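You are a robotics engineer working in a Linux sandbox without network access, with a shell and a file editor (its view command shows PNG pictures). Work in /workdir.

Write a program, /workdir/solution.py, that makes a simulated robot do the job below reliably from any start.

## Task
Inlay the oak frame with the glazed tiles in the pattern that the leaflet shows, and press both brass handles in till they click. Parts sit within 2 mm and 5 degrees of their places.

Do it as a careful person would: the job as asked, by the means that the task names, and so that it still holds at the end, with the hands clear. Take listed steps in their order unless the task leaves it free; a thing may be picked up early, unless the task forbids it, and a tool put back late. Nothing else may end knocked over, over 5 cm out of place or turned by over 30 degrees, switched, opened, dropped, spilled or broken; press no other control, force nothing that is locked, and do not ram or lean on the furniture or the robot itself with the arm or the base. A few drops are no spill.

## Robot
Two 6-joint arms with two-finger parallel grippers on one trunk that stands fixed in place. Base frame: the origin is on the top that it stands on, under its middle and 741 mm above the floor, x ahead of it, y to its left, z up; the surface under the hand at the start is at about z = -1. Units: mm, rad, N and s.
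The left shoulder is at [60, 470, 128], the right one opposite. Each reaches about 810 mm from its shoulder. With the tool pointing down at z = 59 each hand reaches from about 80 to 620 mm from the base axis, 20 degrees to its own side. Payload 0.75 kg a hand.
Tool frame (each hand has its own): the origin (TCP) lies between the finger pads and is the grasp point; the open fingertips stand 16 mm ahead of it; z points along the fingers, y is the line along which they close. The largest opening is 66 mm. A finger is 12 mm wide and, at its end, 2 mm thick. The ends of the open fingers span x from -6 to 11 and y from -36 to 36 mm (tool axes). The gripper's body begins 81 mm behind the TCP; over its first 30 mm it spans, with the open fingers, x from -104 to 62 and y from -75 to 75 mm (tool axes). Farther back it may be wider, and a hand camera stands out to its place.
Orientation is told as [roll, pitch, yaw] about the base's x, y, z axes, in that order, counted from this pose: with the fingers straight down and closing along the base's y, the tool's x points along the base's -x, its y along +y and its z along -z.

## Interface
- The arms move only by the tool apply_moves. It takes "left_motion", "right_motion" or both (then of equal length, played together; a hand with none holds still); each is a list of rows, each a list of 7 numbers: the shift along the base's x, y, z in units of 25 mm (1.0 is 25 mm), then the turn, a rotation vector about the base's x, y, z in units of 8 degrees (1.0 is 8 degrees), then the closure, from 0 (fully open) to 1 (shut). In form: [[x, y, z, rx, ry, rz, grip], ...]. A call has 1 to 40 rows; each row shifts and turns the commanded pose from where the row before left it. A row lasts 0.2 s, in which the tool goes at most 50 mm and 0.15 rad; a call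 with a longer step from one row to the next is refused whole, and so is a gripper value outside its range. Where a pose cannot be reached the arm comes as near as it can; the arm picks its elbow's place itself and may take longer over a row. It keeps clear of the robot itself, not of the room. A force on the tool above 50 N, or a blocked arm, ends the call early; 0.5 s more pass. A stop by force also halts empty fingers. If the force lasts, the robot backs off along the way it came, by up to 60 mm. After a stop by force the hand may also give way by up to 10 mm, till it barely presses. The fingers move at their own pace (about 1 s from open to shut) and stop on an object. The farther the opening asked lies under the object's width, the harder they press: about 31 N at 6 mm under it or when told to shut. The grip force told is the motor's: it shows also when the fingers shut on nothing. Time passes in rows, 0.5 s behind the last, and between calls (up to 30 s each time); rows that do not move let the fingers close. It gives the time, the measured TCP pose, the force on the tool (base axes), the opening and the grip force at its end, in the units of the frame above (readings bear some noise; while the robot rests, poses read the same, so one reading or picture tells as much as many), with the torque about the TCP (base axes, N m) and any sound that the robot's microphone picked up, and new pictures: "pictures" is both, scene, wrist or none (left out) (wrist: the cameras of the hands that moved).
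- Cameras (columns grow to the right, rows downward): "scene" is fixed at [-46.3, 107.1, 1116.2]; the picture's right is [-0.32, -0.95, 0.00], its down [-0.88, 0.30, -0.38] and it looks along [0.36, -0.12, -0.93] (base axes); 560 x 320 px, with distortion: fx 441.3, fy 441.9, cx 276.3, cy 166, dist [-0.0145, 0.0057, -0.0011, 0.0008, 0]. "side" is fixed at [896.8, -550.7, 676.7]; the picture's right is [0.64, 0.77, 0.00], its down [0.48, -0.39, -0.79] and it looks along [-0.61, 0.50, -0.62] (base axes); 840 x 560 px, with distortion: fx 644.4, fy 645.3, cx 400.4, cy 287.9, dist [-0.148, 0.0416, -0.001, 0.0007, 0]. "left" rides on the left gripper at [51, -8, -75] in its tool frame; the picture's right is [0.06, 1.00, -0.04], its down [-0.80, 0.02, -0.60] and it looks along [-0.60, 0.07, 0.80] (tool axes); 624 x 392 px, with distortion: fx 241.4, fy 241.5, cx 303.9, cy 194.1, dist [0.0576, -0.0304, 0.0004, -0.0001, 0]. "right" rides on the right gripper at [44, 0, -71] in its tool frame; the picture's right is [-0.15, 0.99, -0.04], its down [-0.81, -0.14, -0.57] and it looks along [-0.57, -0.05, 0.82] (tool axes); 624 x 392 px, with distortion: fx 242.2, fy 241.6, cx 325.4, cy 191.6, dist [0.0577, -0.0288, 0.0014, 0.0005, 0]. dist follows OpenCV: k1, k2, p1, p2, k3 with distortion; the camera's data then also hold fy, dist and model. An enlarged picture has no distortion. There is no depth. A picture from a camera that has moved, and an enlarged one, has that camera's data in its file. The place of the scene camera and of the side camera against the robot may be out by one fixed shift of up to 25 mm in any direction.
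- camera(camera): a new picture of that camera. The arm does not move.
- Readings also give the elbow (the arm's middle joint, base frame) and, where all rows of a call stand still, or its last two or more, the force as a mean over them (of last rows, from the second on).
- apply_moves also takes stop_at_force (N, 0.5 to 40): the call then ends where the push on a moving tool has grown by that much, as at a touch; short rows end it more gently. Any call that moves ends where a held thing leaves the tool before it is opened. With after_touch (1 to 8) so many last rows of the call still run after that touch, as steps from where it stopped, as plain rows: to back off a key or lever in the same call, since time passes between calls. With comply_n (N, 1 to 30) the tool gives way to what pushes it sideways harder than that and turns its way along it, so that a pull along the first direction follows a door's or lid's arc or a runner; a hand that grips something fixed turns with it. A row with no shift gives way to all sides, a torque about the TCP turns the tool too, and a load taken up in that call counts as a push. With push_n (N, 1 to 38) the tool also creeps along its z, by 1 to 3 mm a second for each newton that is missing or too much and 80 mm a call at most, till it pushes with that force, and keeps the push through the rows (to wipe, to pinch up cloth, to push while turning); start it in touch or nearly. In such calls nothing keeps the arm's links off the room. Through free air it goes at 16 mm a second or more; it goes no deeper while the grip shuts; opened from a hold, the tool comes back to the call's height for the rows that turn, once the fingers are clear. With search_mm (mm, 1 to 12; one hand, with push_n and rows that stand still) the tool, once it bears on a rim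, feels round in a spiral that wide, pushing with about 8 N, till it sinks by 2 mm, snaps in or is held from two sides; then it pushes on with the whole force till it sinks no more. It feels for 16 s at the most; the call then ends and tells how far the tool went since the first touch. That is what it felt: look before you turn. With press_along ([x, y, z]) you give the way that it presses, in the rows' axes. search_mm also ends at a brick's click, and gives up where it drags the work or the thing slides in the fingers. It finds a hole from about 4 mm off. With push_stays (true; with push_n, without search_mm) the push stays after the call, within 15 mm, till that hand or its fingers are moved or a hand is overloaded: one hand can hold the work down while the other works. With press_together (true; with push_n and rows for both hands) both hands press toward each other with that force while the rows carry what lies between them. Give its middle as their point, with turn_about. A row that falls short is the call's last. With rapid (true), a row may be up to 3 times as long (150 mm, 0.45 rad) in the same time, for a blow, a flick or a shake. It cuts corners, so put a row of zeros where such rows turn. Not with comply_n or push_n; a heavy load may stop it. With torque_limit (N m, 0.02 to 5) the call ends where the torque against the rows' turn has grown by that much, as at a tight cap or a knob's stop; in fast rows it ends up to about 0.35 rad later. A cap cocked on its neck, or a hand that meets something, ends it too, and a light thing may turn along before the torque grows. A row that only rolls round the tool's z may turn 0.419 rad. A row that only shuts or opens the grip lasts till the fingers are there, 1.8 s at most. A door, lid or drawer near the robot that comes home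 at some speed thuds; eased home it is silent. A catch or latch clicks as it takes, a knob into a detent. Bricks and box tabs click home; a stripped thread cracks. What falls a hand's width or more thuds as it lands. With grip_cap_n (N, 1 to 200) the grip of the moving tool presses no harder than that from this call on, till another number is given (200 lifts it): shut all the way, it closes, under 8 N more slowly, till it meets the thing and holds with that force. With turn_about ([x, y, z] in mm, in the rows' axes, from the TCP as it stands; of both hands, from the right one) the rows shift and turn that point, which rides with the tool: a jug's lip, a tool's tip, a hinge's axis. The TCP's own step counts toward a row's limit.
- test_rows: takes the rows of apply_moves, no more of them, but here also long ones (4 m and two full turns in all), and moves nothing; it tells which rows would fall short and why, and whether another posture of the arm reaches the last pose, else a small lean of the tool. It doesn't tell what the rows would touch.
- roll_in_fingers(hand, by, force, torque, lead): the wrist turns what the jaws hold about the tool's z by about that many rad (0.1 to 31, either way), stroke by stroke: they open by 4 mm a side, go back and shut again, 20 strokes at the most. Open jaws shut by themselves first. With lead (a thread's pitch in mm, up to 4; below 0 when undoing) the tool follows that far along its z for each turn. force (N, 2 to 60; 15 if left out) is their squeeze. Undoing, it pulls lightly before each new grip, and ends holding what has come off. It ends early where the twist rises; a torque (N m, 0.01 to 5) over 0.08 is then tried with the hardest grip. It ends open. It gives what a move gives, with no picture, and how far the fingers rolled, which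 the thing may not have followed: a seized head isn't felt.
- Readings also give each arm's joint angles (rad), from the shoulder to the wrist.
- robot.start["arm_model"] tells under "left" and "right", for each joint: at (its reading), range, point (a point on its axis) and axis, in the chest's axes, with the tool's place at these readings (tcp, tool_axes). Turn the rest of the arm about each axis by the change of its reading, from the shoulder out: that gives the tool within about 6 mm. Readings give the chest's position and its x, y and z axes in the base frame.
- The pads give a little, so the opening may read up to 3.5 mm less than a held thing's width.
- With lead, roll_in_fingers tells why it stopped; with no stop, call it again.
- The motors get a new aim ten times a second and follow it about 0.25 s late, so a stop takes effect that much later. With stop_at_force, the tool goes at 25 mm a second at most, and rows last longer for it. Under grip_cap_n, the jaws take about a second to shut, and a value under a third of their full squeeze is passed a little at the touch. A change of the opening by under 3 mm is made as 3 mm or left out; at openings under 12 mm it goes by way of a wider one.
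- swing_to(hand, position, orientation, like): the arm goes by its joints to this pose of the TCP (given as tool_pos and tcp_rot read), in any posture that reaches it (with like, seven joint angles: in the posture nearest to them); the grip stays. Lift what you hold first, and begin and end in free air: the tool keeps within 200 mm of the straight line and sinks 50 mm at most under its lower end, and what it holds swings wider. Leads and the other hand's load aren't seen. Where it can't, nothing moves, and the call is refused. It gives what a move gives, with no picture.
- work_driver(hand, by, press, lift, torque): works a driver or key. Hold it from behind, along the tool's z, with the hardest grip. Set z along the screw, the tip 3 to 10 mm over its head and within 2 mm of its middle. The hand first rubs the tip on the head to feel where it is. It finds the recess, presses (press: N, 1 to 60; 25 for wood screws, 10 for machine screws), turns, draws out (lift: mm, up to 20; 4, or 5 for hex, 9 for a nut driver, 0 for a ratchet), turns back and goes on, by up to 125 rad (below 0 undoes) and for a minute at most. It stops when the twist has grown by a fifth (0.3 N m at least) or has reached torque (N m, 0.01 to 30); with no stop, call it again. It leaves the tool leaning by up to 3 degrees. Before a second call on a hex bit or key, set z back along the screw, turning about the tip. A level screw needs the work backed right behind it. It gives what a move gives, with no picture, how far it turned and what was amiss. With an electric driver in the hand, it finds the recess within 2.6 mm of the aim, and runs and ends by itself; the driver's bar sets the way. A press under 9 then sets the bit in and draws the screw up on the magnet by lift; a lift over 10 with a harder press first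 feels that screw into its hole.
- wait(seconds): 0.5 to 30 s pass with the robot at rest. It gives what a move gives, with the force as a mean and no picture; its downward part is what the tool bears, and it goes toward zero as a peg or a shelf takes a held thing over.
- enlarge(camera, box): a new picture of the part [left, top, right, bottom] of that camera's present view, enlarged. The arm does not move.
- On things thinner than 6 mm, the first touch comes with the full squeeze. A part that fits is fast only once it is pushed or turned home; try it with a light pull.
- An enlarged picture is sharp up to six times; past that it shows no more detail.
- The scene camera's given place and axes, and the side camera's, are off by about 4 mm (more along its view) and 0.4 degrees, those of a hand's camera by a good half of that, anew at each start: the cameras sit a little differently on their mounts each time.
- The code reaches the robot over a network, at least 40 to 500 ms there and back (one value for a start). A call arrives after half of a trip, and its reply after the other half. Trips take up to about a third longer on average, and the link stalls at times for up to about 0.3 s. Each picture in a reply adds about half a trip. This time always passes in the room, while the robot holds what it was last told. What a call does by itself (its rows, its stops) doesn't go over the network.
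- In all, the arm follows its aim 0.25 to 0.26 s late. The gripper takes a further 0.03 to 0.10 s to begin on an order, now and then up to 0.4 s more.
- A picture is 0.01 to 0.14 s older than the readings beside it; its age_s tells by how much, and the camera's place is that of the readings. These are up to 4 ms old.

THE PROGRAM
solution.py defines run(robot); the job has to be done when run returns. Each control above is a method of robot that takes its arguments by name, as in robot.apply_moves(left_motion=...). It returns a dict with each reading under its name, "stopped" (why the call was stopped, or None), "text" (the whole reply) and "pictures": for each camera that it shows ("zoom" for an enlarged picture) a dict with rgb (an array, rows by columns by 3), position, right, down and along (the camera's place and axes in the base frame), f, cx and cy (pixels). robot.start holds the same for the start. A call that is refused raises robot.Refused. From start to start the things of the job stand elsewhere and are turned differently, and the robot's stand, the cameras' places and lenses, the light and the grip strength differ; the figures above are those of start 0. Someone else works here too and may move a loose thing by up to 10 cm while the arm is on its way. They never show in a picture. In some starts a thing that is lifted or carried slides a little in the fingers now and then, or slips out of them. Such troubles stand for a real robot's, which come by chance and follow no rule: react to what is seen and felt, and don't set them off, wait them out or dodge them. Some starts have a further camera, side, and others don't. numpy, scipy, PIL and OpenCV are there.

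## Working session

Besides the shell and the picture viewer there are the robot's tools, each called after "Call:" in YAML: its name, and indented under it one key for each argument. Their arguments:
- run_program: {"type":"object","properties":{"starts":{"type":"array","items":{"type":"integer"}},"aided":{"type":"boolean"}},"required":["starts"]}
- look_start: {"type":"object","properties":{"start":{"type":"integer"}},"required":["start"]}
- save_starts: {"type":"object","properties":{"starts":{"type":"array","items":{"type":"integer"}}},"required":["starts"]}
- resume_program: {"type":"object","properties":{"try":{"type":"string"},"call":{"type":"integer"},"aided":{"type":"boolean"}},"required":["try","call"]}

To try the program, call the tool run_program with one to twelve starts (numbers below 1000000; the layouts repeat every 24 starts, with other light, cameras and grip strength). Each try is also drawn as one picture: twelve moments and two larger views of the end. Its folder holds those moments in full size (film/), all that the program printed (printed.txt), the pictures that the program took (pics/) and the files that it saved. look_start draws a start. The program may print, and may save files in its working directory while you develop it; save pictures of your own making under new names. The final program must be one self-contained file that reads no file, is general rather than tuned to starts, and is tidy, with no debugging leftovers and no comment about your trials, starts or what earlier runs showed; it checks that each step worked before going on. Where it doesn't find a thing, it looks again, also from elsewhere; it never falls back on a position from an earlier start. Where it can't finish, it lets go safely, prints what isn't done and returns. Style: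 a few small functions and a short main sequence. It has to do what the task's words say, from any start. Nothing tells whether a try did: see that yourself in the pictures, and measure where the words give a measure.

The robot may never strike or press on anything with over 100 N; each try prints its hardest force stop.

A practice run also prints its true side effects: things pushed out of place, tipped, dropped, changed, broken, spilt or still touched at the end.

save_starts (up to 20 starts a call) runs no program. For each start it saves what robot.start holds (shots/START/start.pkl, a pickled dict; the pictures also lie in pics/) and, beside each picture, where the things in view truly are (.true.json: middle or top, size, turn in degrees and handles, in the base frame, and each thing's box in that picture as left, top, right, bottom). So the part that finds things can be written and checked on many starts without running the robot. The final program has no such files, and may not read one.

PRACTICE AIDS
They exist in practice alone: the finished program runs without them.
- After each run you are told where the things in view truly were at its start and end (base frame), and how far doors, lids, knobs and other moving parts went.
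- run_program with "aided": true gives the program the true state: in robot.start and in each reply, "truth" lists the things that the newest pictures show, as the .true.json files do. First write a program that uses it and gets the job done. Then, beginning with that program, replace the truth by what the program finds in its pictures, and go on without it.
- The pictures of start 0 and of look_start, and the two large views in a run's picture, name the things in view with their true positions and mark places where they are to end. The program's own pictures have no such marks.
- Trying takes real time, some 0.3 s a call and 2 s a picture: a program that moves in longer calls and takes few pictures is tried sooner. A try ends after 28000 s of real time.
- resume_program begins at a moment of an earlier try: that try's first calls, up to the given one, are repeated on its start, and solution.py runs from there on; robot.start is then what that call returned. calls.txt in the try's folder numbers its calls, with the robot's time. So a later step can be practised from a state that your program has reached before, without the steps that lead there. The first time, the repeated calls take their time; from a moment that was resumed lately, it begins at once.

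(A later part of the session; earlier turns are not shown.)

```bash
cd /workdir && cat src/50_bench.py src/60_plan.py
```

```text
# ---------------------------------------------------------------- what lies where

class Thing:
    """A body at a place; for a part also what is known of its colour."""

    def __init__(self, shape, place):
        self.shape, self.place = shape, place
        self.tint, self.seen_close, self.failures = np.zeros(2), False, 0

    @property
    def middle(self):
        return carry(self.place, self.shape.middle)

    @property
    def corners(self):
        return carry(self.place, self.shape.corners)

    @property
    def core(self):
        return carry(self.place, self.shape.core)

    @property
    def colour(self):
        red, yellow = self.tint
        if self.shape is HANDLE:
            return "brass"
        if self.shape is SMALL or (self.shape is SQUARE and red - yellow / 2 > 0.25):
            return "red"
        if self.shape is SQUARE and red < -0.12:
            return "teal"
        return "yellow" if yellow > 0.55 else "white"

    def distance(self, points):
        return self.shape.distance(carry(inv(self.place), points))


class Slot:
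    """A part's place in the frame."""

    def __init__(self, colour, shape, place):
        self.colour, self.shape, self.place, self.filled = colour, shape, place, False

    def __str__(self):
        return f"{self.colour} {self.shape.name} at {self.place[:2, 3].round()}"


def clearance(things, points, most=30.0):
    """How far each point is from the nearest of the things, up to `most`."""
    flat = np.reshape(points, (-1, 3))
    result, low, high = np.full(len(flat), most), flat.min(0) - most, flat.max(0) + most
    for thing in things:
        corners = thing.corners
        if (corners.max(0) > low).all() and (corners.min(0) < high).all():
            near = flat[:, 2] < corners[:, 2].max() + most
            result[near] = np.minimum(result[near], thing.distance(flat[near]))
    return result.reshape(np.shape(points)[:-1])


def resting(shape, attitude, spot):
    """The shape in this attitude with its middle over the spot and its lowest point at its level."""
    offset = np.append(carry(attitude, shape.middle)[:2], (shape.corners @ attitude[2, :3]).min())
    return pose(spot - offset) @ attitude


def recognise(view, shapes, spots, radius):
    """Unknown things of these shapes within `radius` of a spot, the best seen first."""
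    things = []
    for rare in (0, 1):
        for shape in shapes:
            guesses = [resting(shape, yawed(yaw) @ attitude, spot) for spot in spots for attitude in shape.attitudes[rare]
                       for yaw in range(0, 360 // (len(shape.twins) if attitude[2, 2] == 1 else 1), 6 + 3 * rare)]
            for guess, tilt in product(search(view, shape, guesses, radius), (DEG / 4, 20 * DEG)[rare:]):
                place, found = fit([view], shape, guess, 4, (10, 10, 4, tilt, tilt, 10 * DEG))
                print('      ', getattr(shape, 'name', 'strip'), rare, round(found, 2)) if VERBOSE>1 else 0 #DEV
                thing = Thing(shape, place)
                thing.tint = view.tint(thing.core)
                thing.score = found - 0.03 * (rare + (tilt > DEG)) + 0.1 * (shape is HANDLE) - ((place - guess)[2, 3] / 30) ** 2
                if thing.score > 0.55 and clearance(view.known, thing.core).min() > -0.5:
                    things.append(thing)
        if any(thing.score > 0.85 and thing.shape is not STRIP for thing in things):
            break
    return sorted(things, key=lambda thing: -thing.score)


class Bench:
    """The frame, the loose parts and all that the hands have to keep clear of."""

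    def __init__(self, frame, view):
        guesses = [raised(frame, -BOARD) @ yawed(yaw) for yaw in np.arange(-8, 8.1, 0.5)]
        mat, found = best_fit([view], MAT, search(view, MAT, guesses, 120, 2.5), reach=8,
                              spread=(20, 20, 0.01, 1e-4, 1e-4, DEG))
        guesses = [mat @ pose((0, -175, MAT.bottom)) @ yawed(yaw) @ turned(60 * DEG * X) for yaw in range(170, 191)]
        leaflet, shown = best_fit([view], LEAFLET, search(view, LEAFLET, guesses, 100, 2.5), reach=10,
                                  spread=(20, 20, 0.1, DEG, DEG, 3 * DEG))
        if min(found, shown) < 0.35:
            raise Trouble("the mat or the leaflet was not found")
        self.frame, self.mat = Thing(FRAME, frame), Thing(MAT, mat)
        self.furniture = [Thing(EASEL, leaflet), Thing(TRUNK, np.eye(4))]
        self.slots = [Slot(colour, shape, place) for colour, shape, places in STEPS for place in places]
        self.loose = []
        self.rejects = [] #DEV

    def laid(self, but=None):
        return [Thing(slot.shape, self.frame.place @ slot.place) for slot in self.slots if slot.filled and slot is not but]

    def ground(self):
        return [Thing(TABLE, self.mat.place), self.mat, self.frame] + self.laid()

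    def obstacles(self, but=None):
        return self.ground() + self.furniture + [thing for thing in self.loose if thing is not but]

    def under(self, point):
        """The spot on the table, mat or frame under the point."""
        column = grid(point[:1], point[1:2], self.mat.place[2, 3] + np.arange(30, -13, -0.5))
        return column[np.argmax(clearance(self.ground(), column) < 0.25)]

    def grounded(self, shape, place, view):
        """The place put right along the line of sight, so that the body rests on the ground."""
        tilt = np.cross(place[:3, 2], Z)
        if norm(tilt) < 5 * DEG:
            place = moved(place, np.r_[0, 0, 0, tilt])
        shifts = np.outer(np.arange(16, -9, -0.25), unit((view.camera - place)[:3, 3]))
        touching = clearance(self.ground(), carry(place, shape.corners) + shifts[:, None]).min(1) < 0.1
        return pose(shifts[touching.argmax()] * touching.any()) @ place

    def missing(self):
        """The shapes of which fewer lie about than are still needed."""
        needed = [slot.shape for slot in self.slots if not slot.filled] + 2 * [STRIP]
        return {shape for shape in needed if sum(thing.shape is shape for thing in self.loose) < needed.count(shape)}

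    def leads(self, view):
        """Spots where the view shows corners that nothing known accounts for, the plainest first."""
        level = self.mat.place[2, 3]
        reach = (abs(view.ground(np.indices(view.size).T.reshape(-1, 2), level)[:, :2] - (330, 0)) < (330, 660)).all(1)
        known = [carry(self.furniture[0].place, LEAFLET.corners), *TRUNK.pieces]
        known += [carry(self.mat.place, [a, b, a + MAT.bottom * Z, b + MAT.bottom * Z]) for a, b, _ in MAT.sides]
        known = np.max([0.7 * view.cover(self.frame.corners), *map(view.cover, known)], axis=0)
        slopes = gradients(cv2.GaussianBlur(view.rgb.astype(np.float32), (0, 0), 1.3))
        slopes *= reach.reshape(known.shape) * (1 - cv2.dilate(known, np.ones((11, 11)))) / (slopes[0] + slopes[1] + 60)
        window = int(35 * view.f / (view.camera[2, 3] - level))
        while True:
            unknown = cv2.erode(view.unknown(), np.ones((9, 9)))
            xx, yy, xy = (cv2.blur(part * unknown, (window, window)) for part in slopes)
            pixel = cv2.minMaxLoc(xx + yy - np.hypot(xx - yy, 2 * xy))[3]
            print('   strength', (xx + yy - np.hypot(xx - yy, 2 * xy)).max()) if VERBOSE else 0 #DEV
            slopes *= cv2.circle(np.ones_like(unknown), pixel, window // 2, 0, -1)
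            yield self.under(view.ground(pixel, level + THICK / 2)[0])

    def survey(self, view):
        """Follow up the leads in the view till all parts are found."""
        view.known, wood = self.loose + self.laid(), view.tint(self.frame.core)
        for spot in islice(self.leads(view), 45):
            if not self.missing():
                break
            print('   lead', spot.round()) if VERBOSE else 0 #DEV
            for thing in recognise(view.crop(spot, 110), (SQUARE, LARGE, SMALL, HANDLE, STRIP), [spot], 40):
                thing.place = self.grounded(thing.shape, thing.place, view)
                if clearance(view.known, thing.core).min() > -0.5:
                    print('      ', getattr(thing.shape, 'name', 'strip'), p6(thing.place), round(thing.score, 2), thing.tint) if VERBOSE else 0 #DEV
                    if thing.score <= 0.72: self.rejects.append(thing) #DEV
                    if thing.score > 0.72 and (self.frame.distance(thing.middle) > 2 * THICK or norm(thing.tint - wood) > 0.2):
                        self.loose.append(thing)
                        view.known.append(thing)
# ---------------------------------------------------------------- choosing arm, grasp and way

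Plan = namedtuple("Plan", "arm grasp aside width goal slot")    # no slot: the goal is a stop on the way


def room(obstacles, tools, pieces):
    """For each tool pose, how far these pieces of the hand keep from the obstacles."""
    points = np.concatenate(pieces, axis=-2)
    placed = points @ np.swapaxes(tools[..., :3, :3], -1, -2) + tools[..., None, :3, 3]
    return (clearance(obstacles, placed, 20.0) - 0.05 * (TIP[2] - points[..., 2]).clip(0)).min(-1)


def strain(arms, obstacles, tools):
    """For each arm and tool pose, how awkward it is; infinite where it can't be had."""
    tilt = np.arccos(-tools[:, 2, 2].clip(-1, 1))
    costs = []
    for arm in arms:
        joints, margins = arm.solve(tools)
        fine = (margins > 0.15) & arm.reaches(raised(tools, 55)) & (tilt < 66 * DEG)
        cost = (tilt / 0.45) ** 2 + 0.4 / margins.clip(0.1) + 0.1 * joints[:, 5] ** 2
        costs.append(np.where(fine, cost + np.tanh(abs(joints - arm.joints).max(1)), np.inf))
    costs = np.array(costs)
    some = np.isfinite(costs).any(0)
    if some.any():
        costs[:, some] += np.where(room(obstacles, tools[some], BODY) > 2, 0, np.inf)
    return costs


def pick_costs(arms, obstacles, shape, place):
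    """For each arm and grasp the cost of picking the part up there, and for each grasp its best shift."""
    tools = place @ shape.grasps
    costs = strain(arms, obstacles, tools) + shape.costs
    costs[~np.array([arm.reaches(tools @ pose(-55 * Z)) for arm in arms])] = np.inf
    some, best = np.isfinite(costs).any(0), np.zeros(len(tools), int)
    shifts = grid([0], (0, -3, 3), shape.depth * np.array([0, -0.25, -0.5, -0.68]))
    if some.any():
        gaps = np.array([room(obstacles, tools[some] @ pose(shift), fingers(shape.widths[some] + 10)) for shift in shifts])
        extras = np.where(gaps > 0.3, 0.7 * (3 - gaps).clip(0), np.inf) + abs(shifts) @ [[0], [0.4], [1.2]]
        costs[:, some] += extras.min(0)
        best[some] = extras.argmin(0)
    return costs, shifts[best]


def put_costs(arms, obstacles, shape, place):
    """For each arm and grasp the cost of setting the part down there."""
    tools = raised(place, 11) @ shape.grasps
    costs = strain(arms, obstacles, place @ shape.grasps)
    some = np.isfinite(costs).any(0)
    if some.any():
        costs[:, some] += np.where(room(obstacles, tools[some], fingers(shape.widths[some] + 6)) > 0.5, 0, np.inf)
    return costs


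def stops(bench, thing):
    """Where a part may be set down on its way, the last stop first."""
    shape, frame = thing.shape, bench.frame.place
    if shape is HANDLE:     # leaning on a short end of the frame, to be gripped anew from above
        yield [frame @ facing(x * (OUTER[0] - 4), y, (x, 0), RIM + TUBE) @ turned(52 * DEG * X) @ pose(-BAR * Z)
               for x, y in product((-1, 1), (0, -40, 40))]
    spots = [*grid([120], (0, -70, 70), [0]), *carry(frame, grid((-220, 220), (-40, 40), [0]))]
    attitudes = [shape.attitudes[0]] + ([] if shape is HANDLE else [shape.tipped(48)])
    for kinds in attitudes:
        yield [resting(shape, yawed(yaw) @ kind, bench.under(spot))
               for spot, kind, yaw in product(spots, kinds, range(0, 360, 45))]


def plan_move(arms, bench, thing, slots):
    """The next move that brings the part to one of the slots, by as few stops as can be."""
    shape, obstacles = thing.shape, bench.obstacles(but=thing)
    others = bench.furniture + bench.laid() + [other for other in bench.loose if other is not thing]
    picks, shifts = pick_costs(arms, obstacles, shape, thing.place)
    picks += 2 * max(0, thing.failures - 1) * np.random.default_rng(thing.failures).random(picks.shape)
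    onward = np.full(picks.shape, np.inf)
    for stage, places in enumerate(chain([[bench.frame.place @ slot.place for slot in slots]], stops(bench, thing))):
        goals, costs = [], [np.full(picks.shape, np.inf)]
        for index, place in enumerate(places):
            part = Thing(shape, place)
            if stage == 0 or clearance(others, np.vstack([part.corners, part.core])).min() > 10:
                rest = (pick_costs(arms, obstacles, shape, place)[0] + onward).min() if stage else 0
                for twin in shape.twins * int(rest < np.inf):
                    goals.append((place @ twin, None if stage else slots[index]))
                    costs.append(put_costs(arms, obstacles, shape, place @ twin) + rest)
        totals = costs + picks
        goal, arm, grasp = np.unravel_index(totals.argmin(), totals.shape)
        if totals.min() < np.inf:
            print('  plan', stage, arms[arm].name, 'cost', totals.min().round(1), 'pick', p6(thing.place @ shape.grasps[grasp] @ DOWN), shifts[grasp], 'put', p6(goals[goal - 1][0] @ shape.grasps[grasp] @ DOWN)) #DEV
            return Plan(arms[arm], shape.grasps[grasp] @ pose(shifts[grasp]), shifts[grasp, 1], shape.widths[grasp], *goals[goal - 1])
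        onward = np.minimum(onward, np.min(costs, axis=0))
    raise Trouble(f"no way was found to move the {thing.colour} {shape.name}")
```

```bash
cd /workdir && cat src/70_job.py exp/recorder.py exp/e_short.py build.py
```

```text
# ---------------------------------------------------------------- moving the parts

def misfit(shape, place, goal):
    """How far the body's points are from where they would be at the goal: sideways and in height."""
    gaps = carry(place, shape.corners) - carry(goal, shape.corners)
    return norm(gaps[:, :2], axis=1).max(), abs(gaps[:, 2]).max()


class Worker:
    """Both arms and the scene camera at the bench."""

    def __init__(self, robot):
        self.arms, self.scene = [Arm(robot, "left"), Arm(robot, "right")], Camera(robot, "scene")
        for arm in self.arms:
            arm.anchor()
            arm.park()
        seen = find_frame(self.scene)
        frame = calibrate(self.arms, seen)
        self.scene_pose = frame @ inv(seen) @ camera_pose(self.scene.whole)
        view = self.scene.scan(self.scene_pose, 4)
        keep('cal', frame=frame, seen=seen, arms={a.name: (a.zero, a.mount) for a in self.arms}); keep('scan', view); print('frame', p6(frame)) #DEV
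        self.bench = Bench(frame, view)
        self.bench.survey(view)

    def other(self, arm):
        return self.arms[arm is self.arms[0]]

    def go(self, arm, goal, load=()):
        """Travel to the goal as low as the way is clear; `load` holds points of a carried part."""
        pieces = [*fingers(max(arm.width, arm.opening)), *BODY, *load]
        for height, gap in ((62, 8), (80, 8), (100, 6), (130, 3), (170, 0), (220, -5)):
            height += self.bench.mat.place[2, 3]
            path = arm.route(goal, height)
            tools = np.array([arm.pose_at(joints) for ends in zip([arm.joints, *path], path) for joints in np.linspace(*ends, 3)])
            if room(self.bench.obstacles(), tools[tools[:, 2, 3] > height - 2], pieces).min() > gap:
                return arm.follow(path, not load)
        raise Trouble(f"the {arm.name} hand has no clear way")

    def watch(self, arm, point):
        """Bring the hand's camera to look at the point from the arm's own side."""
        self.go(arm, pose(point + (0, 215 * arm.side, 155)) @ yawed(-90 * arm.side) @ turned(-45 * DEG * Y) @ DOWN)

    def stand_by(self, arm):
        arm.opening = OPEN
        if arm.side * arm.pose[1, 3] < 400 or arm.pose[2, 3] < 150:
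            self.watch(arm, np.array([320, 200 * arm.side, 20]))

    def inspect(self, arm, thing):
        """Look at the part from close by; gives its pose as this hand sees it."""
        view = arm.look([thing.middle], 65)
        guesses = [thing.place] + [found.place for found in recognise(view, [thing.shape], [self.bench.under(thing.middle)], 20)[:3]]
        place, found = best_fit([view], thing.shape, guesses, reach=4)
        keep('inspect', view, shape=thing.shape.name, place=place, prior=thing.place, found=found); print('  inspect', round(found, 2), p6(place), (carry(place, thing.shape.middle) - thing.middle).round(1), view.tint(carry(place, thing.shape.core))) #DEV
        if found < 0.55:
            self.bench.loose.remove(thing)
            raise Trouble(f"a {thing.shape.name} is not where it was seen")
        thing.tint = max(thing.tint * thing.seen_close, view.tint(carry(place, thing.shape.core)), key=norm)
        thing.place, thing.seen_close = self.bench.grounded(thing.shape, place, view), True
        return moved(thing.place, np.r_[carry(place, thing.shape.middle) - thing.middle, 0, 0, 0])

    def approach(self, thing, slots):
        """Bring a hand over the part; gives the plan and the part's pose, or None if its colour is wrong."""
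        looker = seen = None
        for _ in range(5):
            plan = plan_move(self.arms, self.bench, thing, slots)
            over = thing.place @ plan.grasp @ pose(-55 * Z)
            if plan.arm is looker and abs(looker.path([over])[0] - looker.joints).max() < 0.4:
                return plan, seen
            looker, plan.arm.opening = plan.arm, OPEN
            self.stand_by(self.other(looker))
            self.go(looker, over)
            seen = self.inspect(looker, thing)
            if thing.colour != slots[0].colour:
                return None
        raise Trouble(f"no grasp of the {thing.shape.name} stands a closer look")

    def look_again(self, arm, shape, place):
        view = arm.look(carry(place, shape.corners), 10)
        prior = place #DEV
        place, found = fit([view], shape, place, 4, (2, 2 * DEG))
        keep('again', view, shape=shape.name, place=place, prior=prior, found=found); print('  again', round(found, 2), d6(inv(arm.pose) @ prior, inv(arm.pose) @ place)) #DEV
        if found < 0.4:
            raise Trouble(f"the {shape.name} was lost from sight")
        return place

    def pick(self, thing, plan, seen):
        """Grip the part and lift it; gives its pose in the tool frame."""
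        arm = plan.arm
        arm.opening = plan.width + 10
        arm.move(seen @ plan.grasp @ pose(-15 * Z), 14)
        seen = self.look_again(arm, thing.shape, seen)
        tool = seen @ plan.grasp
        arm.settle(tool @ pose(-13 * Z), 1.5, 3)
        arm.move(tool, 5, False)
        arm.settle(tool, 0.7, 4)
        held, miss = inv(arm.pose) @ seen, (inv(tool) @ arm.pose)[:3, 3]
        if norm(miss) > 3:
            raise Trouble(f"the fingers did not get round the {thing.shape.name}")
        arm.grip(max(0, plan.width - 9))
        print('  gripped', miss, arm.width, plan.width, arm.force) #DEV
        if not -4 < arm.width - plan.width < 2.5:
            arm.grip(min(OPEN, max(arm.width, plan.width) + 8))
            raise Trouble(f"the {thing.shape.name} was not gripped well")
        self.bench.loose.remove(thing)
        arm.move(raised(arm.pose, 30), 10, False)
        held[1, 3] -= (held @ plan.grasp)[1, 3] - plan.aside
        return inv(arm.pose) @ self.look_again(arm, thing.shape, arm.pose @ held)

    def frame_views(self, arm, part):
        """Views from both hands of the frame and the part, their cameras put right by the frame."""
        bench, watcher = self.bench, self.other(arm)
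        views = [arm.look(), arm.masked(watcher.look(bench.frame.corners, 15), BODY)]
        for view in views:
            view.blockers = bench.laid() + [part]
            place, found = fit([view], FRAME, bench.frame.place, 4, (1.5, 0.4 * DEG))
            keep('frameview', view, frame=place, part=part.place, shape=part.shape.name, filled=[s.filled for s in bench.slots]); self.note += ' F%.2f %s' % (found, d6(bench.frame.place, place)) #DEV
            view.camera = bench.frame.place @ inv(place) @ view.camera
            view.blockers = bench.laid() + [bench.frame]
        if found < 0.4:
            raise Trouble("the frame is not where it was")
        return views

    def measure(self, arm, shape, guess):
        """The pose of a part at the frame, as both hands see it."""
        self.note = '' #DEV
        place, found = fit(self.frame_views(arm, Thing(shape, guess)), shape, guess, 3, (3, 4 * DEG))
        keep('measure', place=place); print('    measure', round(found, 2), d6(guess, place), self.note) #DEV
        if found < 0.35:
            raise Trouble(f"the {shape.name} was lost from sight")
        return place

    def align(self, arm, shape, held, goal, within):
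        """Steer the held part to the goal by sight; gives its pose in the tool frame."""
        for _ in range(6):
            arm.settle(goal @ inv(held), within / 2)
            place = self.measure(arm, shape, arm.pose @ held)
            held = inv(arm.pose) @ place
            aside, height = misfit(shape, place, goal)
            print('   align', round(aside, 2), round(height, 2), d6(goal, place)) #DEV
            if aside < within and height < 1.3 + within:
                return held
            within += 0.1
        raise Trouble(f"the {shape.name} could not be lined up")

    def lowest(self, plan, held, goal):
        """The goal raised so far that the opening fingers touch nothing."""
        heights = np.arange(3, 14, 0.5)
        tools = np.array([raised(goal, height) @ inv(held) for height in heights])
        return raised(goal, heights[np.minimum(room(self.bench.obstacles(), tools, fingers(plan.width + 6)), 1.2).argmax()])

    def let_go(self, plan):
        plan.arm.grip(plan.width + 6)
        plan.arm.move(plan.arm.pose @ pose(-28 * Z), 10, False)

    def lay_tile(self, shape, plan, held):
        arm, goal = plan.arm, plan.goal @ pose({SQUARE: 0, LARGE: 0.6, SMALL: -0.5}[shape] * Y)
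        self.go(arm, raised(goal, THICK + 6) @ inv(held), [carry(held, shape.corners)])
        self.watch(self.other(arm), goal[:3, 3])
        held = self.align(arm, shape, held, raised(goal, THICK + 5), 2.0)
        goal = self.lowest(plan, held, goal)
        arm.move(goal @ inv(held), 4, False)
        self.align(arm, shape, held, goal, 0.8)
        self.let_go(plan)
        place = self.measure(arm, shape, plan.goal)
        print('  LAID', plan.slot, np.round(misfit(shape, place, plan.goal), 2), d6(plan.goal, place)) #DEV
        plan.slot.filled = True

    def set_down(self, thing, plan, held):
        arm, goal = plan.arm, self.lowest(plan, held, plan.goal)
        self.go(arm, raised(goal, 6) @ inv(held), [carry(held, thing.shape.corners)])
        arm.settle(goal @ inv(held), 1.0, 4)
        self.let_go(plan)
        thing.place = plan.goal
        self.bench.loose.append(thing)

    def advance(self, slots):
        """Make one move toward filling one of these slots."""
        colour, shape = slots[0].colour, slots[0].shape
        things = [thing for thing in self.bench.loose if thing.shape is shape and (thing.colour == colour or not thing.seen_close)]
        if not things:
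            raise Trouble(f"no {colour} {shape.name} was found")
        thing = min(things, key=lambda thing: (thing.colour != colour, thing.colour != "white", thing.failures, -thing.score))
        print('NEXT', colour, shape.name, p6(thing.place), thing.tint, 't=', REC[-1][2].get('t')) #DEV
        thing.failures += 1
        approach = self.approach(thing, slots)
        if approach:
            plan, seen = approach
            held = self.pick(thing, plan, seen)
            if plan.slot is None:
                self.set_down(thing, plan, held)
            else:
                self.lay_tile(shape, plan, held)
        thing.failures -= 1

    def recover(self):
        for arm in self.arms:
            arm.grip(min(OPEN, arm.width + 8))
            arm.park()
        view = self.scene.scan(self.scene_pose, 4)
        keep('scan', view) #DEV
        self.bench.loose = [thing for thing in self.bench.loose if fit([view], thing.shape, thing.place, 4)[1] > 0.5]
        self.bench.survey(view)


def run(robot):
    worker = Worker(robot)
    for colour, shape, _ in STEPS[:-1]:
        for _ in range(10):
            slots = [slot for slot in worker.bench.slots if not slot.filled and (slot.colour, slot.shape) == (colour, shape)]
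            if not slots:
                break
            try:
                worker.advance(slots)
            except Trouble as trouble:
                print('TROUBLE', trouble) #DEV
                worker.recover()
    for arm in worker.arms:
        arm.park()
    keep('scan', worker.scene.look(worker.scene_pose, worker.bench.frame.corners, 20)) #DEV
import pickle, time, traceback, builtins
np.set_printoptions(suppress=True,linewidth=200,precision=2)
REC=[]; KEEP=[]; VERBOSE=0
def p6(T): return None if T is None else np.r_[T[:3,3],Rotation.from_matrix(T[:3,:3]).as_euler('xyz',degrees=True)].round(1)
def d6(A,B): return (between(A,B)*[1,1,1,57.3,57.3,57.3]).round(1)
def print(*a,**k): builtins.print('[%d]'%len(REC),*a,**k)
def keep(tag,view=None,**k):
    if view is not None and getattr(view,'n',None) is None: k.update(jpg=cv2.imencode('.jpg',view.rgb,[cv2.IMWRITE_JPEG_QUALITY,97,cv2.IMWRITE_JPEG_SAMPLING_FACTOR,cv2.IMWRITE_JPEG_SAMPLING_FACTOR_444])[1],meta=dict(f=view.f,cx=view.centre[0]+.5,cy=view.centre[1]+.5))
    KEEP.append(dict(call=len(REC),tag=tag,n=getattr(view,'n',None),camera=None if view is None else view.camera,clear=None if view is None else cv2.imencode('.png',view.clear)[1],**k))
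_vi=View.__init__
def _init(self,picture,camera): _vi(self,picture,camera); self.n=picture.get('n')
View.__init__=_init
class Recorder:
    def __init__(s,robot): s._r=robot; s.start=robot.start; s.Refused=robot.Refused; s.nz=0
    def __getattr__(s,name):
        def call(**kw):
            try: r=getattr(s._r,name)(**kw)
            except s.Refused as e: REC.append((name,kw,str(e))); raise
            if 'zoom' in r.get('pictures',{}): r['pictures']['zoom']['n']=s.nz; s.nz+=1
            if r.get('truth'): s.truth=r['truth']
            REC.append((name,kw,{k:({c:{a:b for a,b in p.items() if a!='rgb' or c!='zoom'} for c,p in v.items()} if k=='pictures' else v) for k,v in r.items()}))
            return r
        return call
_run=globals().get('run')
def run(robot):
    t0=time.time(); c0=time.process_time()
    try: _run(Recorder(robot))
    except Exception: print(traceback.format_exc())
    finally:
        pickle.dump((robot.start,REC,KEEP),open('rec.pkl','wb')); print('real',round(time.time()-t0),'cpu',round(time.process_time()-c0)); builtins.print(' '*3200)
STEPS[:]=[(c,s,p[:2] if c!='teal' else p[:1]) for c,s,p in STEPS]
import sys,glob,re
mode=sys.argv[1]
parts=[open(f).read().strip('\n') for f in sorted(glob.glob('/workdir/src/*.py'))]
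s='\n\n\n'.join(parts)+'\n'
if mode=='final':
    s=''.join(l for l in s.splitlines(True) if '#DEV' not in l)
else:
    for f in sys.argv[2:]: s+='\n\n'+open(f).read()
    s+='\n\n'+open('/workdir/exp/recorder.py').read()
open('/workdir/tmp/lib.py' if mode=='lib' else '/workdir/solution.py','w').write(s)
```

```bash
cd /workdir && cat dev.py lg.sh sh.py calls.py exp/jd.py; ls runs exp
```

```text
import os,sys,glob,json,pickle,cv2,numpy as np
os.system('cd /workdir && python3 build.py lib')
exec(open('/workdir/tmp/lib.py').read())
print=builtins.print
from mont import mont
def load(run):
    d=glob.glob('/workdir/runs/%s*'%run)[0]
    start,rec,keep=pickle.load(open(d+'/rec.pkl','rb'))
    zs=sorted(glob.glob(d+'/pics/*zoom.png'),key=lambda f:int(os.path.basename(f).split('_')[0]))
    metas=[r[2]['pictures']['zoom'] for r in rec if isinstance(r[2],dict) and 'zoom' in r[2].get('pictures',{})]
    def view(k):
        m=dict(k.get('meta') or metas[k['n']]); m['rgb']=cv2.imread(zs[k['n']])[...,::-1].copy() if k.get('jpg') is None else cv2.imdecode(k['jpg'],1)
        v=View(m,k['camera']); v.clear=cv2.imdecode(k['clear'],0); return v
    return start,rec,keep,view
def draw(v,items=(),s=1,col=(255,255,0)):
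    im=cv2.resize(v.rgb[...,::-1],None,fx=s,fy=s,interpolation=cv2.INTER_CUBIC)
    for shape,place in items:
        for u in v.outline(shape,place)[1]: cv2.circle(im,tuple(int(round(x)) for x in (u+.5)*s-.5),1,col,-1)
    return im
def p6(T): return np.r_[T[:3,3],Rotation.from_matrix(T[:3,:3]).as_euler('xyz',degrees=True)].round(1)
class Replay:
    class Refused(Exception): pass
    def __init__(s,run):
        d=glob.glob('/workdir/runs/%s*'%run)[0]; s.start,s.rec,s.keep=pickle.load(open(d+'/rec.pkl','rb')); s.i=0
        s.zs=sorted(glob.glob(d+'/pics/*zoom.png'),key=lambda f:int(os.path.basename(f).split('_')[0]))
    def __getattr__(s,name):
        def call(**kw):
            while s.rec[s.i][0]!=name: s.i+=1
            r=s.rec[s.i][2]; s.i+=1
            if 'zoom' in r.get('pictures',{}): z=r['pictures']['zoom']; z['rgb']=cv2.imread(s.zs[z['n']])[...,::-1].copy()
            return r
        return call
def undist(w,camera,s=1.5):
    H,W=w['rgb'].shape[:2]
    m1,m2=cv2.initUndistortRectifyMap(np.array([[w['f'],0,w['cx']-.5],[0,w['fy'],w['cy']-.5],[0,0,1]]),np.array(w['dist']),None,np.array([[w['f']*s,0,w['cx']*s-.5],[0,w['f']*s,w['cy']*s-.5],[0,0,1]]),(int(W*s),int(H*s)),cv2.CV_32FC1)
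    return View(dict(rgb=cv2.remap(w['rgb'],m1,m2,cv2.INTER_CUBIC),f=w['f']*s,cx=w['cx']*s,cy=w['cy']*s),camera)
def toolpose(r,h): return pose(r[h+'_tool_pos'],Rotation.from_euler('xyz',r[h+'_tcp_rot']).as_rotvec())@DOWN
def topview(v,z,x=(-60,760),y=(-620,620),s=1.):
    xs=np.arange(x[1],x[0],-1/s); ys=np.arange(y[1],y[0],-1/s)
    P=np.stack([*np.meshgrid(xs,ys,indexing='ij'),np.full((len(xs),len(ys)),z)],-1)
    return cv2.remap(v.rgb[...,::-1].copy(),v.pixels(P).astype(np.float32),None,cv2.INTER_LINEAR)
SH={getattr(s,'name','strip'):s for s in (SQUARE,LARGE,SMALL,HANDLE,STRIP)}
def shots(run,lo,hi,r=60,w=400):
    """crops with overlays of the kept close views between two call numbers"""
    st,rec,K,view=load(run); ims=[];names=[]
    for i,k in enumerate(K):
        if not lo<=k['call']<=hi or k['camera'] is None or k['tag']=='scan': continue
        v=view(k); sh=SH[k['shape']]
        if k['tag']=='frameview':
            m=[q for q in K[i:i+3] if q['tag']=='measure']; fr=k.get('nominal',K[0]['frame'])
            pl=k['frame']@inv(fr)@(m[0]['place'] if m else k['part'])
        else: pl=k['place']
        c=v.crop(carry(pl,sh.middle),r); s=w/c.size[0]; im=draw(c,[(sh,pl)],s)
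        if k['tag']=='frameview':
            for u in c.outline(FRAME,k['frame'])[1]: cv2.circle(im,tuple(int(round(x)) for x in (u+.5)*s-.5),1,(0,255,0),-1)
        ims.append(im[:w]); names.append('%d %s'%(k['call'],k['tag']))
    return ims,names
#!/bin/bash
# usage: lg.sh run [grep pattern]
grep -E "${2:-.}" /workdir/runs/$1*/printed.txt | tr -s ' ' | sed 's/\[ /[/g; s/ \]/]/g' | grep -v '^ *$'
import sys; sys.path.insert(0,"/workdir")
from dev import *
a=sys.argv; r=float(a[2]); ims=[];names=[]
for q in a[3:]:
    lo,hi=(q.split('-')*2)[:2]; i,n=shots(a[1],int(lo),int(hi),r,380); ims+=i; names+=n
mont(ims,min(4,len(ims)),380,names=names)
import sys; sys.path.insert(0,"/workdir")
from dev import *
st,rec,K,view=load(sys.argv[1])
for q in sys.argv[2:]:
  lo,hi=map(int,(q.split('-')*2)[:2])
  for i in range(lo-1,min(hi,len(rec))):
    n,kw,r=rec[i]
    if n in('enlarge','camera'): continue
    h='left' if 'left_motion' in kw or kw.get('hand')=='left' else 'right'
    if isinstance(r,str): print(i+1,n,'REFUSED',r); continue
    m=np.array(kw.get(h+'_motion',np.zeros((1,7))))
    ex=[l for l in r['text'].split('\n') if not l.startswith(('left','right','chest','t:'))]
    print(i+1,n[:5],h[0],r['text'].split()[1],len(m),(m[:,:6].sum(0)*[25,25,25,8,8,8]).round(1),'->',r[h+'_tool_pos'],'q',np.round(r[h+'_joint angles'],2)[JOINTS],'F',r[h+'_wrist_force'],'w',r[h+'_width'],*[e[:150] for e in ex])
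import sys; sys.path.insert(0,"/workdir")
from dev import *
def jd(run):
    R=Replay(run); arms={h:Arm(R,h) for h in('left','right')}; cmd={}; out=[]
    for i,(n,kw,r) in enumerate(R.rec):
        if isinstance(r,str): continue
        if n=='swing_to': cmd[kw['hand']]=pose(kw['position'],Rotation.from_euler('xyz',kw['orientation']).as_rotvec())@DOWN; arms[kw['hand']].read(r)
        if n=='apply_moves':
            h='left' if 'left_motion' in kw else 'right'; a=arms[h]; a0=a.solve(cmd[h])[0][0]; q0=a.joints
            for row in kw[h+'_motion']: cmd[h]=moved(cmd[h],np.array(row[:6])*np.repeat([25,8*DEG],3))
            a.read(r); out.append(dict(i=i+1,h=h,n=len(kw[h+'_motion']),a0=a0,a1=a.solve(cmd[h])[0][0],q0=q0,q1=a.joints,w=a.sag(a.joints,np.zeros(6)),f=a.sag(a.joints,-np.ones(6))-a.sag(a.joints,np.zeros(6)),raw=np.array(r[h+'_joint angles'])[JOINTS],ik=a.solve(toolpose(r,h))[0][0]))
    return out
if __name__=='__main__':
    D=jd(sys.argv[1]); lo,hi=int(sys.argv[2]),int(sys.argv[3])
    for d in D:
        if lo<=d['i']<=hi: print(d['i'],d['h'][0],d['n'],' | '.join('%5.1f %3.0f %5.1f'%((d['a1']-d['q0']+d['w'])[j]/TICK,(d['q1']-d['q0'])[j]/TICK,(d['a1']-d['q1']+d['w'])[j]/TICK) for j in range(6)))
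    print(np.std([(d['ik']-d['q1'])/TICK for d in D],0),np.std([(d['raw']-d['q1'])/TICK for d in D],0))
exp:
an1.py
an2.py
an3.py
base.py
cal.py
e_geom.py
e_scan.py
e_short.py
fitfinger.py
fitgeo.py
fittile.py
jd.py
m1.py
m2.py
meas.py
recorder.py
t_plan.py
t_survey.py

runs:
003_start1
004_start0
005_start0
006_start0
007_start12
008_start0
008_start20
009_start0
011_start0
012_start24
012_start25
012_start26
012_start27
012_start28
012_start29
012_start30
012_start31
012_start32
012_start33
012_start34
012_start35
013_start24
013_start31
013_start35
```

```bash
cd /workdir && ls runs/013_start24 runs/013_start24/film; ./lg.sh 013_start31 | head -120
```

```text
runs/013_start24:
calls.txt
film
film.png
pics
printed.txt
rec.pkl
solution.py

runs/013_start24/film:
00_0s.png
01_21s.png
02_71s.png
03_115s.png
04_148s.png
05_192s.png
06_269s.png
07_335s.png
08_415s.png
09_510s.png
10_699s.png
11_810s.png
[13] left 170 70 True [-0.91 -3.27 0.68 -0.01 -0. -0.]
[13] rms [0. 0. 0. 0. 0. 0.] [-7.66 2.79 15.86 0.]
[15] left 130 0 True [-0.08 -0.52 0.41 0. 0. -0.]
[15] rms [0.05 0.03 0.07 0. 0.36 0.17] [-7.99 0.65 15.22 0.01]
[17] left 110 -40 True [0.91 -0.36 2.24 -0. -0. 0.01]
[17] rms [0.26 0.25 0.34 0.43 0.47 0.17] [-6.63 0.09 17.61 0.]
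[19] left 120 20 True [-0.44 -1.22 3.08 -0.01 0. -0.]
[19] rms [1.16 0.51 0.31 0.52 0.56 0.2] [-8.46 -0.67 13.17 0.01]
[21] left 110 90 True [-0.59 -1.01 -1.16 -0. 0. 0.]
[21] rms [0.86 1.58 2.06 0.92 0.5 0.35] [-8.73 0.22 14.51 0.01]
[23] left 70 100 True [2.78 0.55 0.87 0. -0. 0.]
[23] rms [1.86 1.95 1.79 0.97 0.62 0.5] [-9.03 0.22 14.55 0.01]
[25] left 110 130 True [-0.1 0.76 -0.78 -0. -0. -0.]
[25] rms [1.74 1.99 1.68 0.92 0.55 0.53] [-9.41 0.74 15.44 0.01]
[27] left 70 180 True [-0.07 0.07 0.93 -0. -0. -0.]
[27] rms [1.94 1.71 1.75 0.89 0.84 0.42] [-9.21 0.53 14.53 0.01]
[30] right 170 70 True [2.25 2.15 3.62 0. -0. 0.]
[30] rms [1.83 1.61 1.65 0.84 0.8 0.39] [-13.02 -1.29 14.3 -0.]
[32] right 130 0 True [0.44 -0.45 0.13 0. -0. -0.]
[32] rms [1.74 1.53 1.57 0.79 0.76 0.56] [-13.59 -1.56 14.44 -0.]
[34] right 110 -40 True [-0.7 0.75 0.23 -0. -0. 0.]
[34] rms [1.68 1.47 1.49 0.77 0.73 0.64] [-14.07 -1.82 14.47 -0.]
[36] right 120 20 True [-0.64 -0.4 -0.06 0. 0.01 0.]
[36] rms [1.61 1.64 1.45 0.79 0.75 0.64] [-14.27 -1.58 14.34 -0.01]
[38] right 110 90 True [-0.08 -0.44 1.5 0. 0. -0.]
[38] rms [1.95 1.57 1.41 0.71 0.86 0.75] [-14.98 -2.19 13.8 -0.01]
[40] right 70 100 True [-0.35 -0.63 0.49 -0. 0. -0.]
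[40] rms [1.9 1.63 1.46 0.83 0.89 0.73] [-14.24 -1.95 13.52 -0.]
[42] right 110 130 True [-0.77 -0.15 0.42 0.01 0. -0.]
[42] rms [1.87 1.54 1.43 0.83 0.87 0.78] [-14.72 -2.14 13.61 -0.01]
[44] right 70 180 True [-1.24 0.58 1.3 -0. -0.01 0.]
[44] rms [1.83 1.46 1.4 0.84 1.08 0.81] [-15.01 -2.41 13.49 -0.01]
[62] frame [305.6 -58.3 19.6 0. 0. 94.7]
[62] NEXT red square [421.5 -560.6 -2. -0. -0. 94.5] [0.6 -0.04] t= None
[62] plan 0 right cost 2.7 pick [425.4 -560.7 20.5 0. -0. 4.5] [0. 0. 0.] put [311.5 -93.4 42.1 0. -0. 49.7]
[64] inspect 0.86 [421.5 -561.6 -2. 0.6 2.3 4.4] [0.2 -1.1 -0.] [1.05 0.06]
[64] plan 0 right cost 2.1 pick [425.4 -561.7 20.5 0. 0. 4.4] [0. 0. 0.] put [311.5 -93.4 42.1 0. -0. 49.7]
[66] again 0.89 [-0.2 -0.4 -0.3 0.6 2.2 0.3]
[71] gripped [-0.21 -0.02 0.34] 49.4 50.0 [0.2 -0.8 -0.9]
[73] again 0.95 [-0.3 -0.7 1. -0.3 -0.3 0.3]
[75] TROUBLE the right arm was stopped: stopped in row 9 (right hand): the held thing left the tool; the commanded pose is now the measured one
[95] NEXT red square [412.1 -416.7 10. 0. -0. 33.7] [0.49 -0.06] t= None
[95] plan 0 right cost 2.9 pick [415.5 -414.8 32.5 0. -0. 33.7] [0. 0. 0.] put [311.5 -93.4 42.1 0. -0. 49.7]
[97] inspect 0.02 [413. -416.3 11.9 2. -0. 32.] [1. 0.2 1.9] [0.02 -0.02]
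[97] TROUBLE a square is not where it was seen
[117] NEXT red square [425.1 -323.1 9.9 0. -0. 28.] [0.08 -0.04] t= None
[117] plan 0 right cost 2.9 pick [428.7 -321.6 32.4 0. -0. 28.] [0. 0. 0.] put [311.5 -93.4 42.1 0. -0. 49.7]
[119] inspect 0.87 [425.1 -323.4 8.6 -0.2 0.9 28.2] [0.1 -0.3 -1.3] [1.04 0.06]
[119] plan 0 right cost 1.7 pick [428.3 -322.1 32.6 -0. 0. 28.2] [0. 0. 0.] put [311.5 -93.4 42.1 0. -0. 49.7]
[121] again 0.99 [0.5 -0.9 -0.4 0.3 -0.2 0.3]
[125] gripped [-0.61 -0.26 -0.96] 49.6 50.0 [3.8 1.6 0.3]
[127] again 0.81 [-0.3 -0.8 -0.3 0.2 -0.2 0.2]
[131] measure 0.85 [0.6 0.5 0.4 0.7 1.4 0.4] F0.85 [-1.2 -0.1 0.2 -0.2 0.1 0.1] F0.91 [-0.7 1.7 -1. 0.3 -0.1 -0.3]
[131] align 1.19 1.22 [0.4 -0. -0.2 0.8 1.7 0.7]
[138] measure 0.87 [-1.9 0. -0.4 -1.1 0.8 0.5] F0.83 [0.4 -0.6 0.7 -0.1 -0.1 -0.] F0.93 [-0.8 1.7 -1. 0.3 -0.1 -0.3]
[138] align 2.34 1.01 [-1.9 0.5 -0.2 -0.5 1.3 0.6]
[147] measure 0.84 [0.4 -0.4 -0. -0.2 -0.5 0.2] F0.78 [-0.2 -0.1 0.6 -0. 0.1 0.1] F0.93 [-0.8 1.7 -1. 0.3 -0.1 -0.3]
[147] align 0.56 0.25 [0.4 -0.1 -0.1 0. 0.3 0.1]
[151] measure 0.9 [0. 0.5 0.1 0. -0.3 0.1] F0.90 [-0. 0.3 0.4 -0. 0. 0.] F0.93 [-0.8 1.7 -1. 0.3 -0.1 -0.3]
[151] LAID red square at [-38. 0.] [0.54 0.23] [0. 0.5 0.1 0. -0.3 0.1]
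[151] NEXT red square [382.9 -243. 10. 0. -0. 1.2] [-0.07 -0.01] t= None
[151] plan 0 right cost 2.0 pick [386.8 -243.3 32.5 0. -0. 1.2] [0. 0. 0.] put [305.3 -17.7 42.1 0. -0. 49.7]
[154] inspect 0.8 [382.3 -242.4 11.3 -0.1 1.7 1.9] [-0.4 0.6 1.3] [-0.62 0.12]
[154] NEXT red square [244.5 -381.1 10. -0. -0. 33.2] [0.32 0.62] t= None
[154] plan 0 right cost 2.6 pick [248. -379.3 32.5 -0. -0. 33.2] [0. 0. 0.] put [305.3 -17.7 42.1 0. -0. 49.7]
[156] inspect 0.85 [244.7 -382.3 10.1 -1.5 1.8 33.2] [0.2 -0.9 0.2] [0.39 1.49]
[156] NEXT red square [352.8 280.4 10. -0. 0. 6.2] [0.36 1.29] t= None
[156] plan 0 left cost 3.4 pick [352.8 276.5 32.5 -0. -0. -83.8] [0. 0. 0.] put [305.2 -23.2 42.1 -0. -0. -40.3]
[159] inspect 0.99 [353.7 280.6 10.5 -0.1 -0.4 6.] [0.9 0.2 0.5] [0.39 1.34]
[159] NEXT red square [234.4 150.5 13.1 -5.4 -1.8 12.7] [-0.57 0.08] t= None
[159] plan 0 left cost 3.0 pick [233.7 148.5 35.8 1.8 -5.4 -77.4] [0. 0. 0.] put [299.6 -23.1 42.1 0. -0. -130.3]
[161] inspect 0.91 [234.8 149.8 7.1 -1.6 0.3 12.1] [0.8 -1.1 -6.] [-0.45 0.08]
[161] TROUBLE no red square was found
[182] TROUBLE no red square was found
[201] TROUBLE no red square was found
[220] NEXT yellow square [244.8 -382.2 9.9 -0. 0. 33.2] [0.39 1.49] t= None
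[220] plan 0 right cost 3.1 pick [248.2 -380.4 32.4 -0. 0. 33.2] [0. 0. 0.] put [270.5 -58.7 42.1 0. -0. 49.7]
[222] inspect 0.89 [244.8 -382.2 10.2 -1. 1.5 33.] [0.1 0.2 0.3] [0.4 1.49]
[222] plan 0 right cost 2.2 pick [248.3 -380.4 32.4 -0. 0. 33.1] [0. 0. 0.] put [270.5 -58.7 42.1 0. -0. 49.7]
[224] again 0.86 [0.5 -0.3 0.3 1.2 0.3 0.2]
[227] gripped [-0.14 -0. -0.09] 49.4 50.0 [1.1 0.9 2.7]
[229] again 0.92 [0.1 -0.4 0.5 -1.2 0.8 -0.8]
[234] measure 0.79 [-0.1 0.3 -0.5 0.1 0.6 -0.3] F0.84 [-0.4 -0.7 0.6 -0.2 0.2 0.] F0.87 [-0.4 0.5 1. -0. 0.1 -0.1]
[234] align 0.98 1.85 [0.8 -0. -1.5 0.1 0.5 -0.1]
[247] measure 0.71 [0.9 -0.5 -0.1 0.7 -1. 0.2] F0.81 [-0.8 0.6 0.9 0. 0.2 0.3] F0.90 [-0.5 0.5 0.9 -0. 0.1 -0.1]
[247] align 1.19 1.21 [1. -0.3 -0.6 0.9 -0.9 0.2]
[257] measure 0.74 [-0.6 0.5 0.2 -0.1 -0. 0.3] F0.80 [-0.2 -0. 0.9 -0.1 0.1 0.1] F0.88 [-0.5 0.5 0.9 -0. 0.1 -0.1]
[257] align 0.89 0.14 [-0.6 0.4 -0. -0.1 0.2 0.4]
[261] measure 0.98 [-0.1 -0.2 -0.2 -0.1 -0.2 -0.5] F0.88 [-0.3 -0.5 0.2 -0.1 0.1 -0.1] F0.91 [-0.5 0.5 0.9 -0. 0.1 -0.]
[261] LAID yellow square at [0. 38.] [0.57 0.37] [-0.1 -0.2 -0.2 -0.1 -0.2 -0.5]
[261] NEXT yellow square [353.8 280.4 10.1 -0. -0. 6.] [0.39 1.34] t= None
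[261] plan 0 left cost 4.1 pick [353.5 278.6 32.9 0. -8. -84.] [0. 0. 0.] put [344.5 -56.6 42.5 0. -8. -40.3]
[264] inspect 0.87 [353.4 280.6 10.7 -0.2 -0.2 6.] [-0.3 0.2 0.6] [0.27 0.43]
[264] plan 0 left cost 3.6 pick [353.3 278.5 32.9 0. -8. -84.] [0. 0. 0.] put [344.5 -56.6 42.5 0. -8. -40.3]
[266] again 0.98 [0.2 -0.7 1.4 0.4 -0.5 0.4]
[274] TROUBLE the fingers did not get round the square
[295] NEXT yellow square [353.5 280.4 10. -0. -0. 6.] [0.39 1.34] t= None
[295] plan 0 left cost 4.6 pick [353.3 278.5 32.9 0. -8. -84.] [0. 0. 0.] put [344.5 -56.6 42.5 0. -8. -40.3]
[297] inspect 0.92 [353.6 280.1 10.4 0.9 -0.5 5.9] [0. -0.4 0.4] [0.26 0.4]
[297] plan 0 left cost 3.8 pick [353.4 278.1 32.9 0. -8. -84.1] [0. 0. 0.] put [344.5 -56.6 42.5 0. -8. -40.3]
[299] again 0.97 [0.9 -0.5 1. 0.3 -0.6 0.3]
[303] gripped [0.27 0.54 0.88] 49.4 50.0 [0.7 0.5 -0.2]
[305] again 0.85 [-0.2 -0.3 -0. 0.2 -0.1 -0.]
[311] measure 0.69 [0.7 -0.6 -3. 1.8 0.2 -0.] F0.79 [-0.3 0.5 -0.6 -0.1 0.2 -0.] F0.84 [-0.2 -0.5 -0.6 -0. 0.2 0.]
[311] align 2.03 3.81 [0.6 -1.4 -2.8 1.6 0.4 -0.3]
[317] measure 0.77 [-0.4 0.5 -0.2 0. 0.4 0.3] F0.83 [-0.2 0.1 -0.1 0. 0.2 -0.] F0.87 [-0.2 -0.5 -0.6 -0. 0.2 0.]
[317] align 0.65 0.29 [-0.6 -0.1 -0. -0.1 0.4 0.1]
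[323] measure 0.88 [0.6 -0. -0.3 -0.3 -0.5 0.2] F0.78 [-0.1 0.1 -0.3 -0.1 0.1 -0.2] F0.87 [-0.2 -0.5 -0.6 -0. 0.2 0.]
[323] align 0.79 0.66 [0.5 -0.4 -0.4 -0.4 -0.4 0.3]
[327] measure 0.99 [-0.4 0.7 0.2 1.3 0.1 0.2] F0.87 [-0.1 0. -0.6 -0.1 0.1 0.1] F0.86 [-0.2 -0.5 -0.7 -0. 0.2 0.]
[327] LAID yellow square at [0. -38.] [0.86 0.95] [-0.4 0.7 0.2 1.3 0.1 0.2]
[327] NEXT teal square [382.8 -242.4 9.9 -0. 0. 1.9] [-0.62 0.12] t= None
[327] plan 0 right cost 2.8 pick [383. -238.5 32.4 0. 0. 91.9] [0. 0. 0.] put [352.5 -128.2 42.1 0. -0. 49.7]
[330] inspect 0.86 [382.1 -241.6 9.1 -1.4 2.3 1.6] [-0.4 0.9 -0.9] [-0.58 0.06]
[330] plan 0 right cost 2.1 pick [382.4 -238. 32.5 0. 0. 91.6] [0. 0. 0.] put [352.5 -128.2 42.1 0. -0. 49.7]
[332] again 0.93 [1.2 -0.8 -0.8 -1.4 0.1 -0.]
[335] gripped [0.12 -0.4 -0.59] 49.6 50.0 [0.2 -1.2 4.5]
[337] again 0.88 [0.5 -0.7 0.5 0.3 -0.1 -0.3]
[344] measure 0.85 [-0.3 0. 0.7 0.6 -1.1 -0.2] F0.88 [-0. -0.1 -0.4 -0.2 0.3 -0.] F0.96 [-1.4 0.7 0.4 0.1 0.2 -0.]
[344] align 1.09 0.8 [-0.6 -0.6 0.4 0.3 -0.7 -0.2]
```

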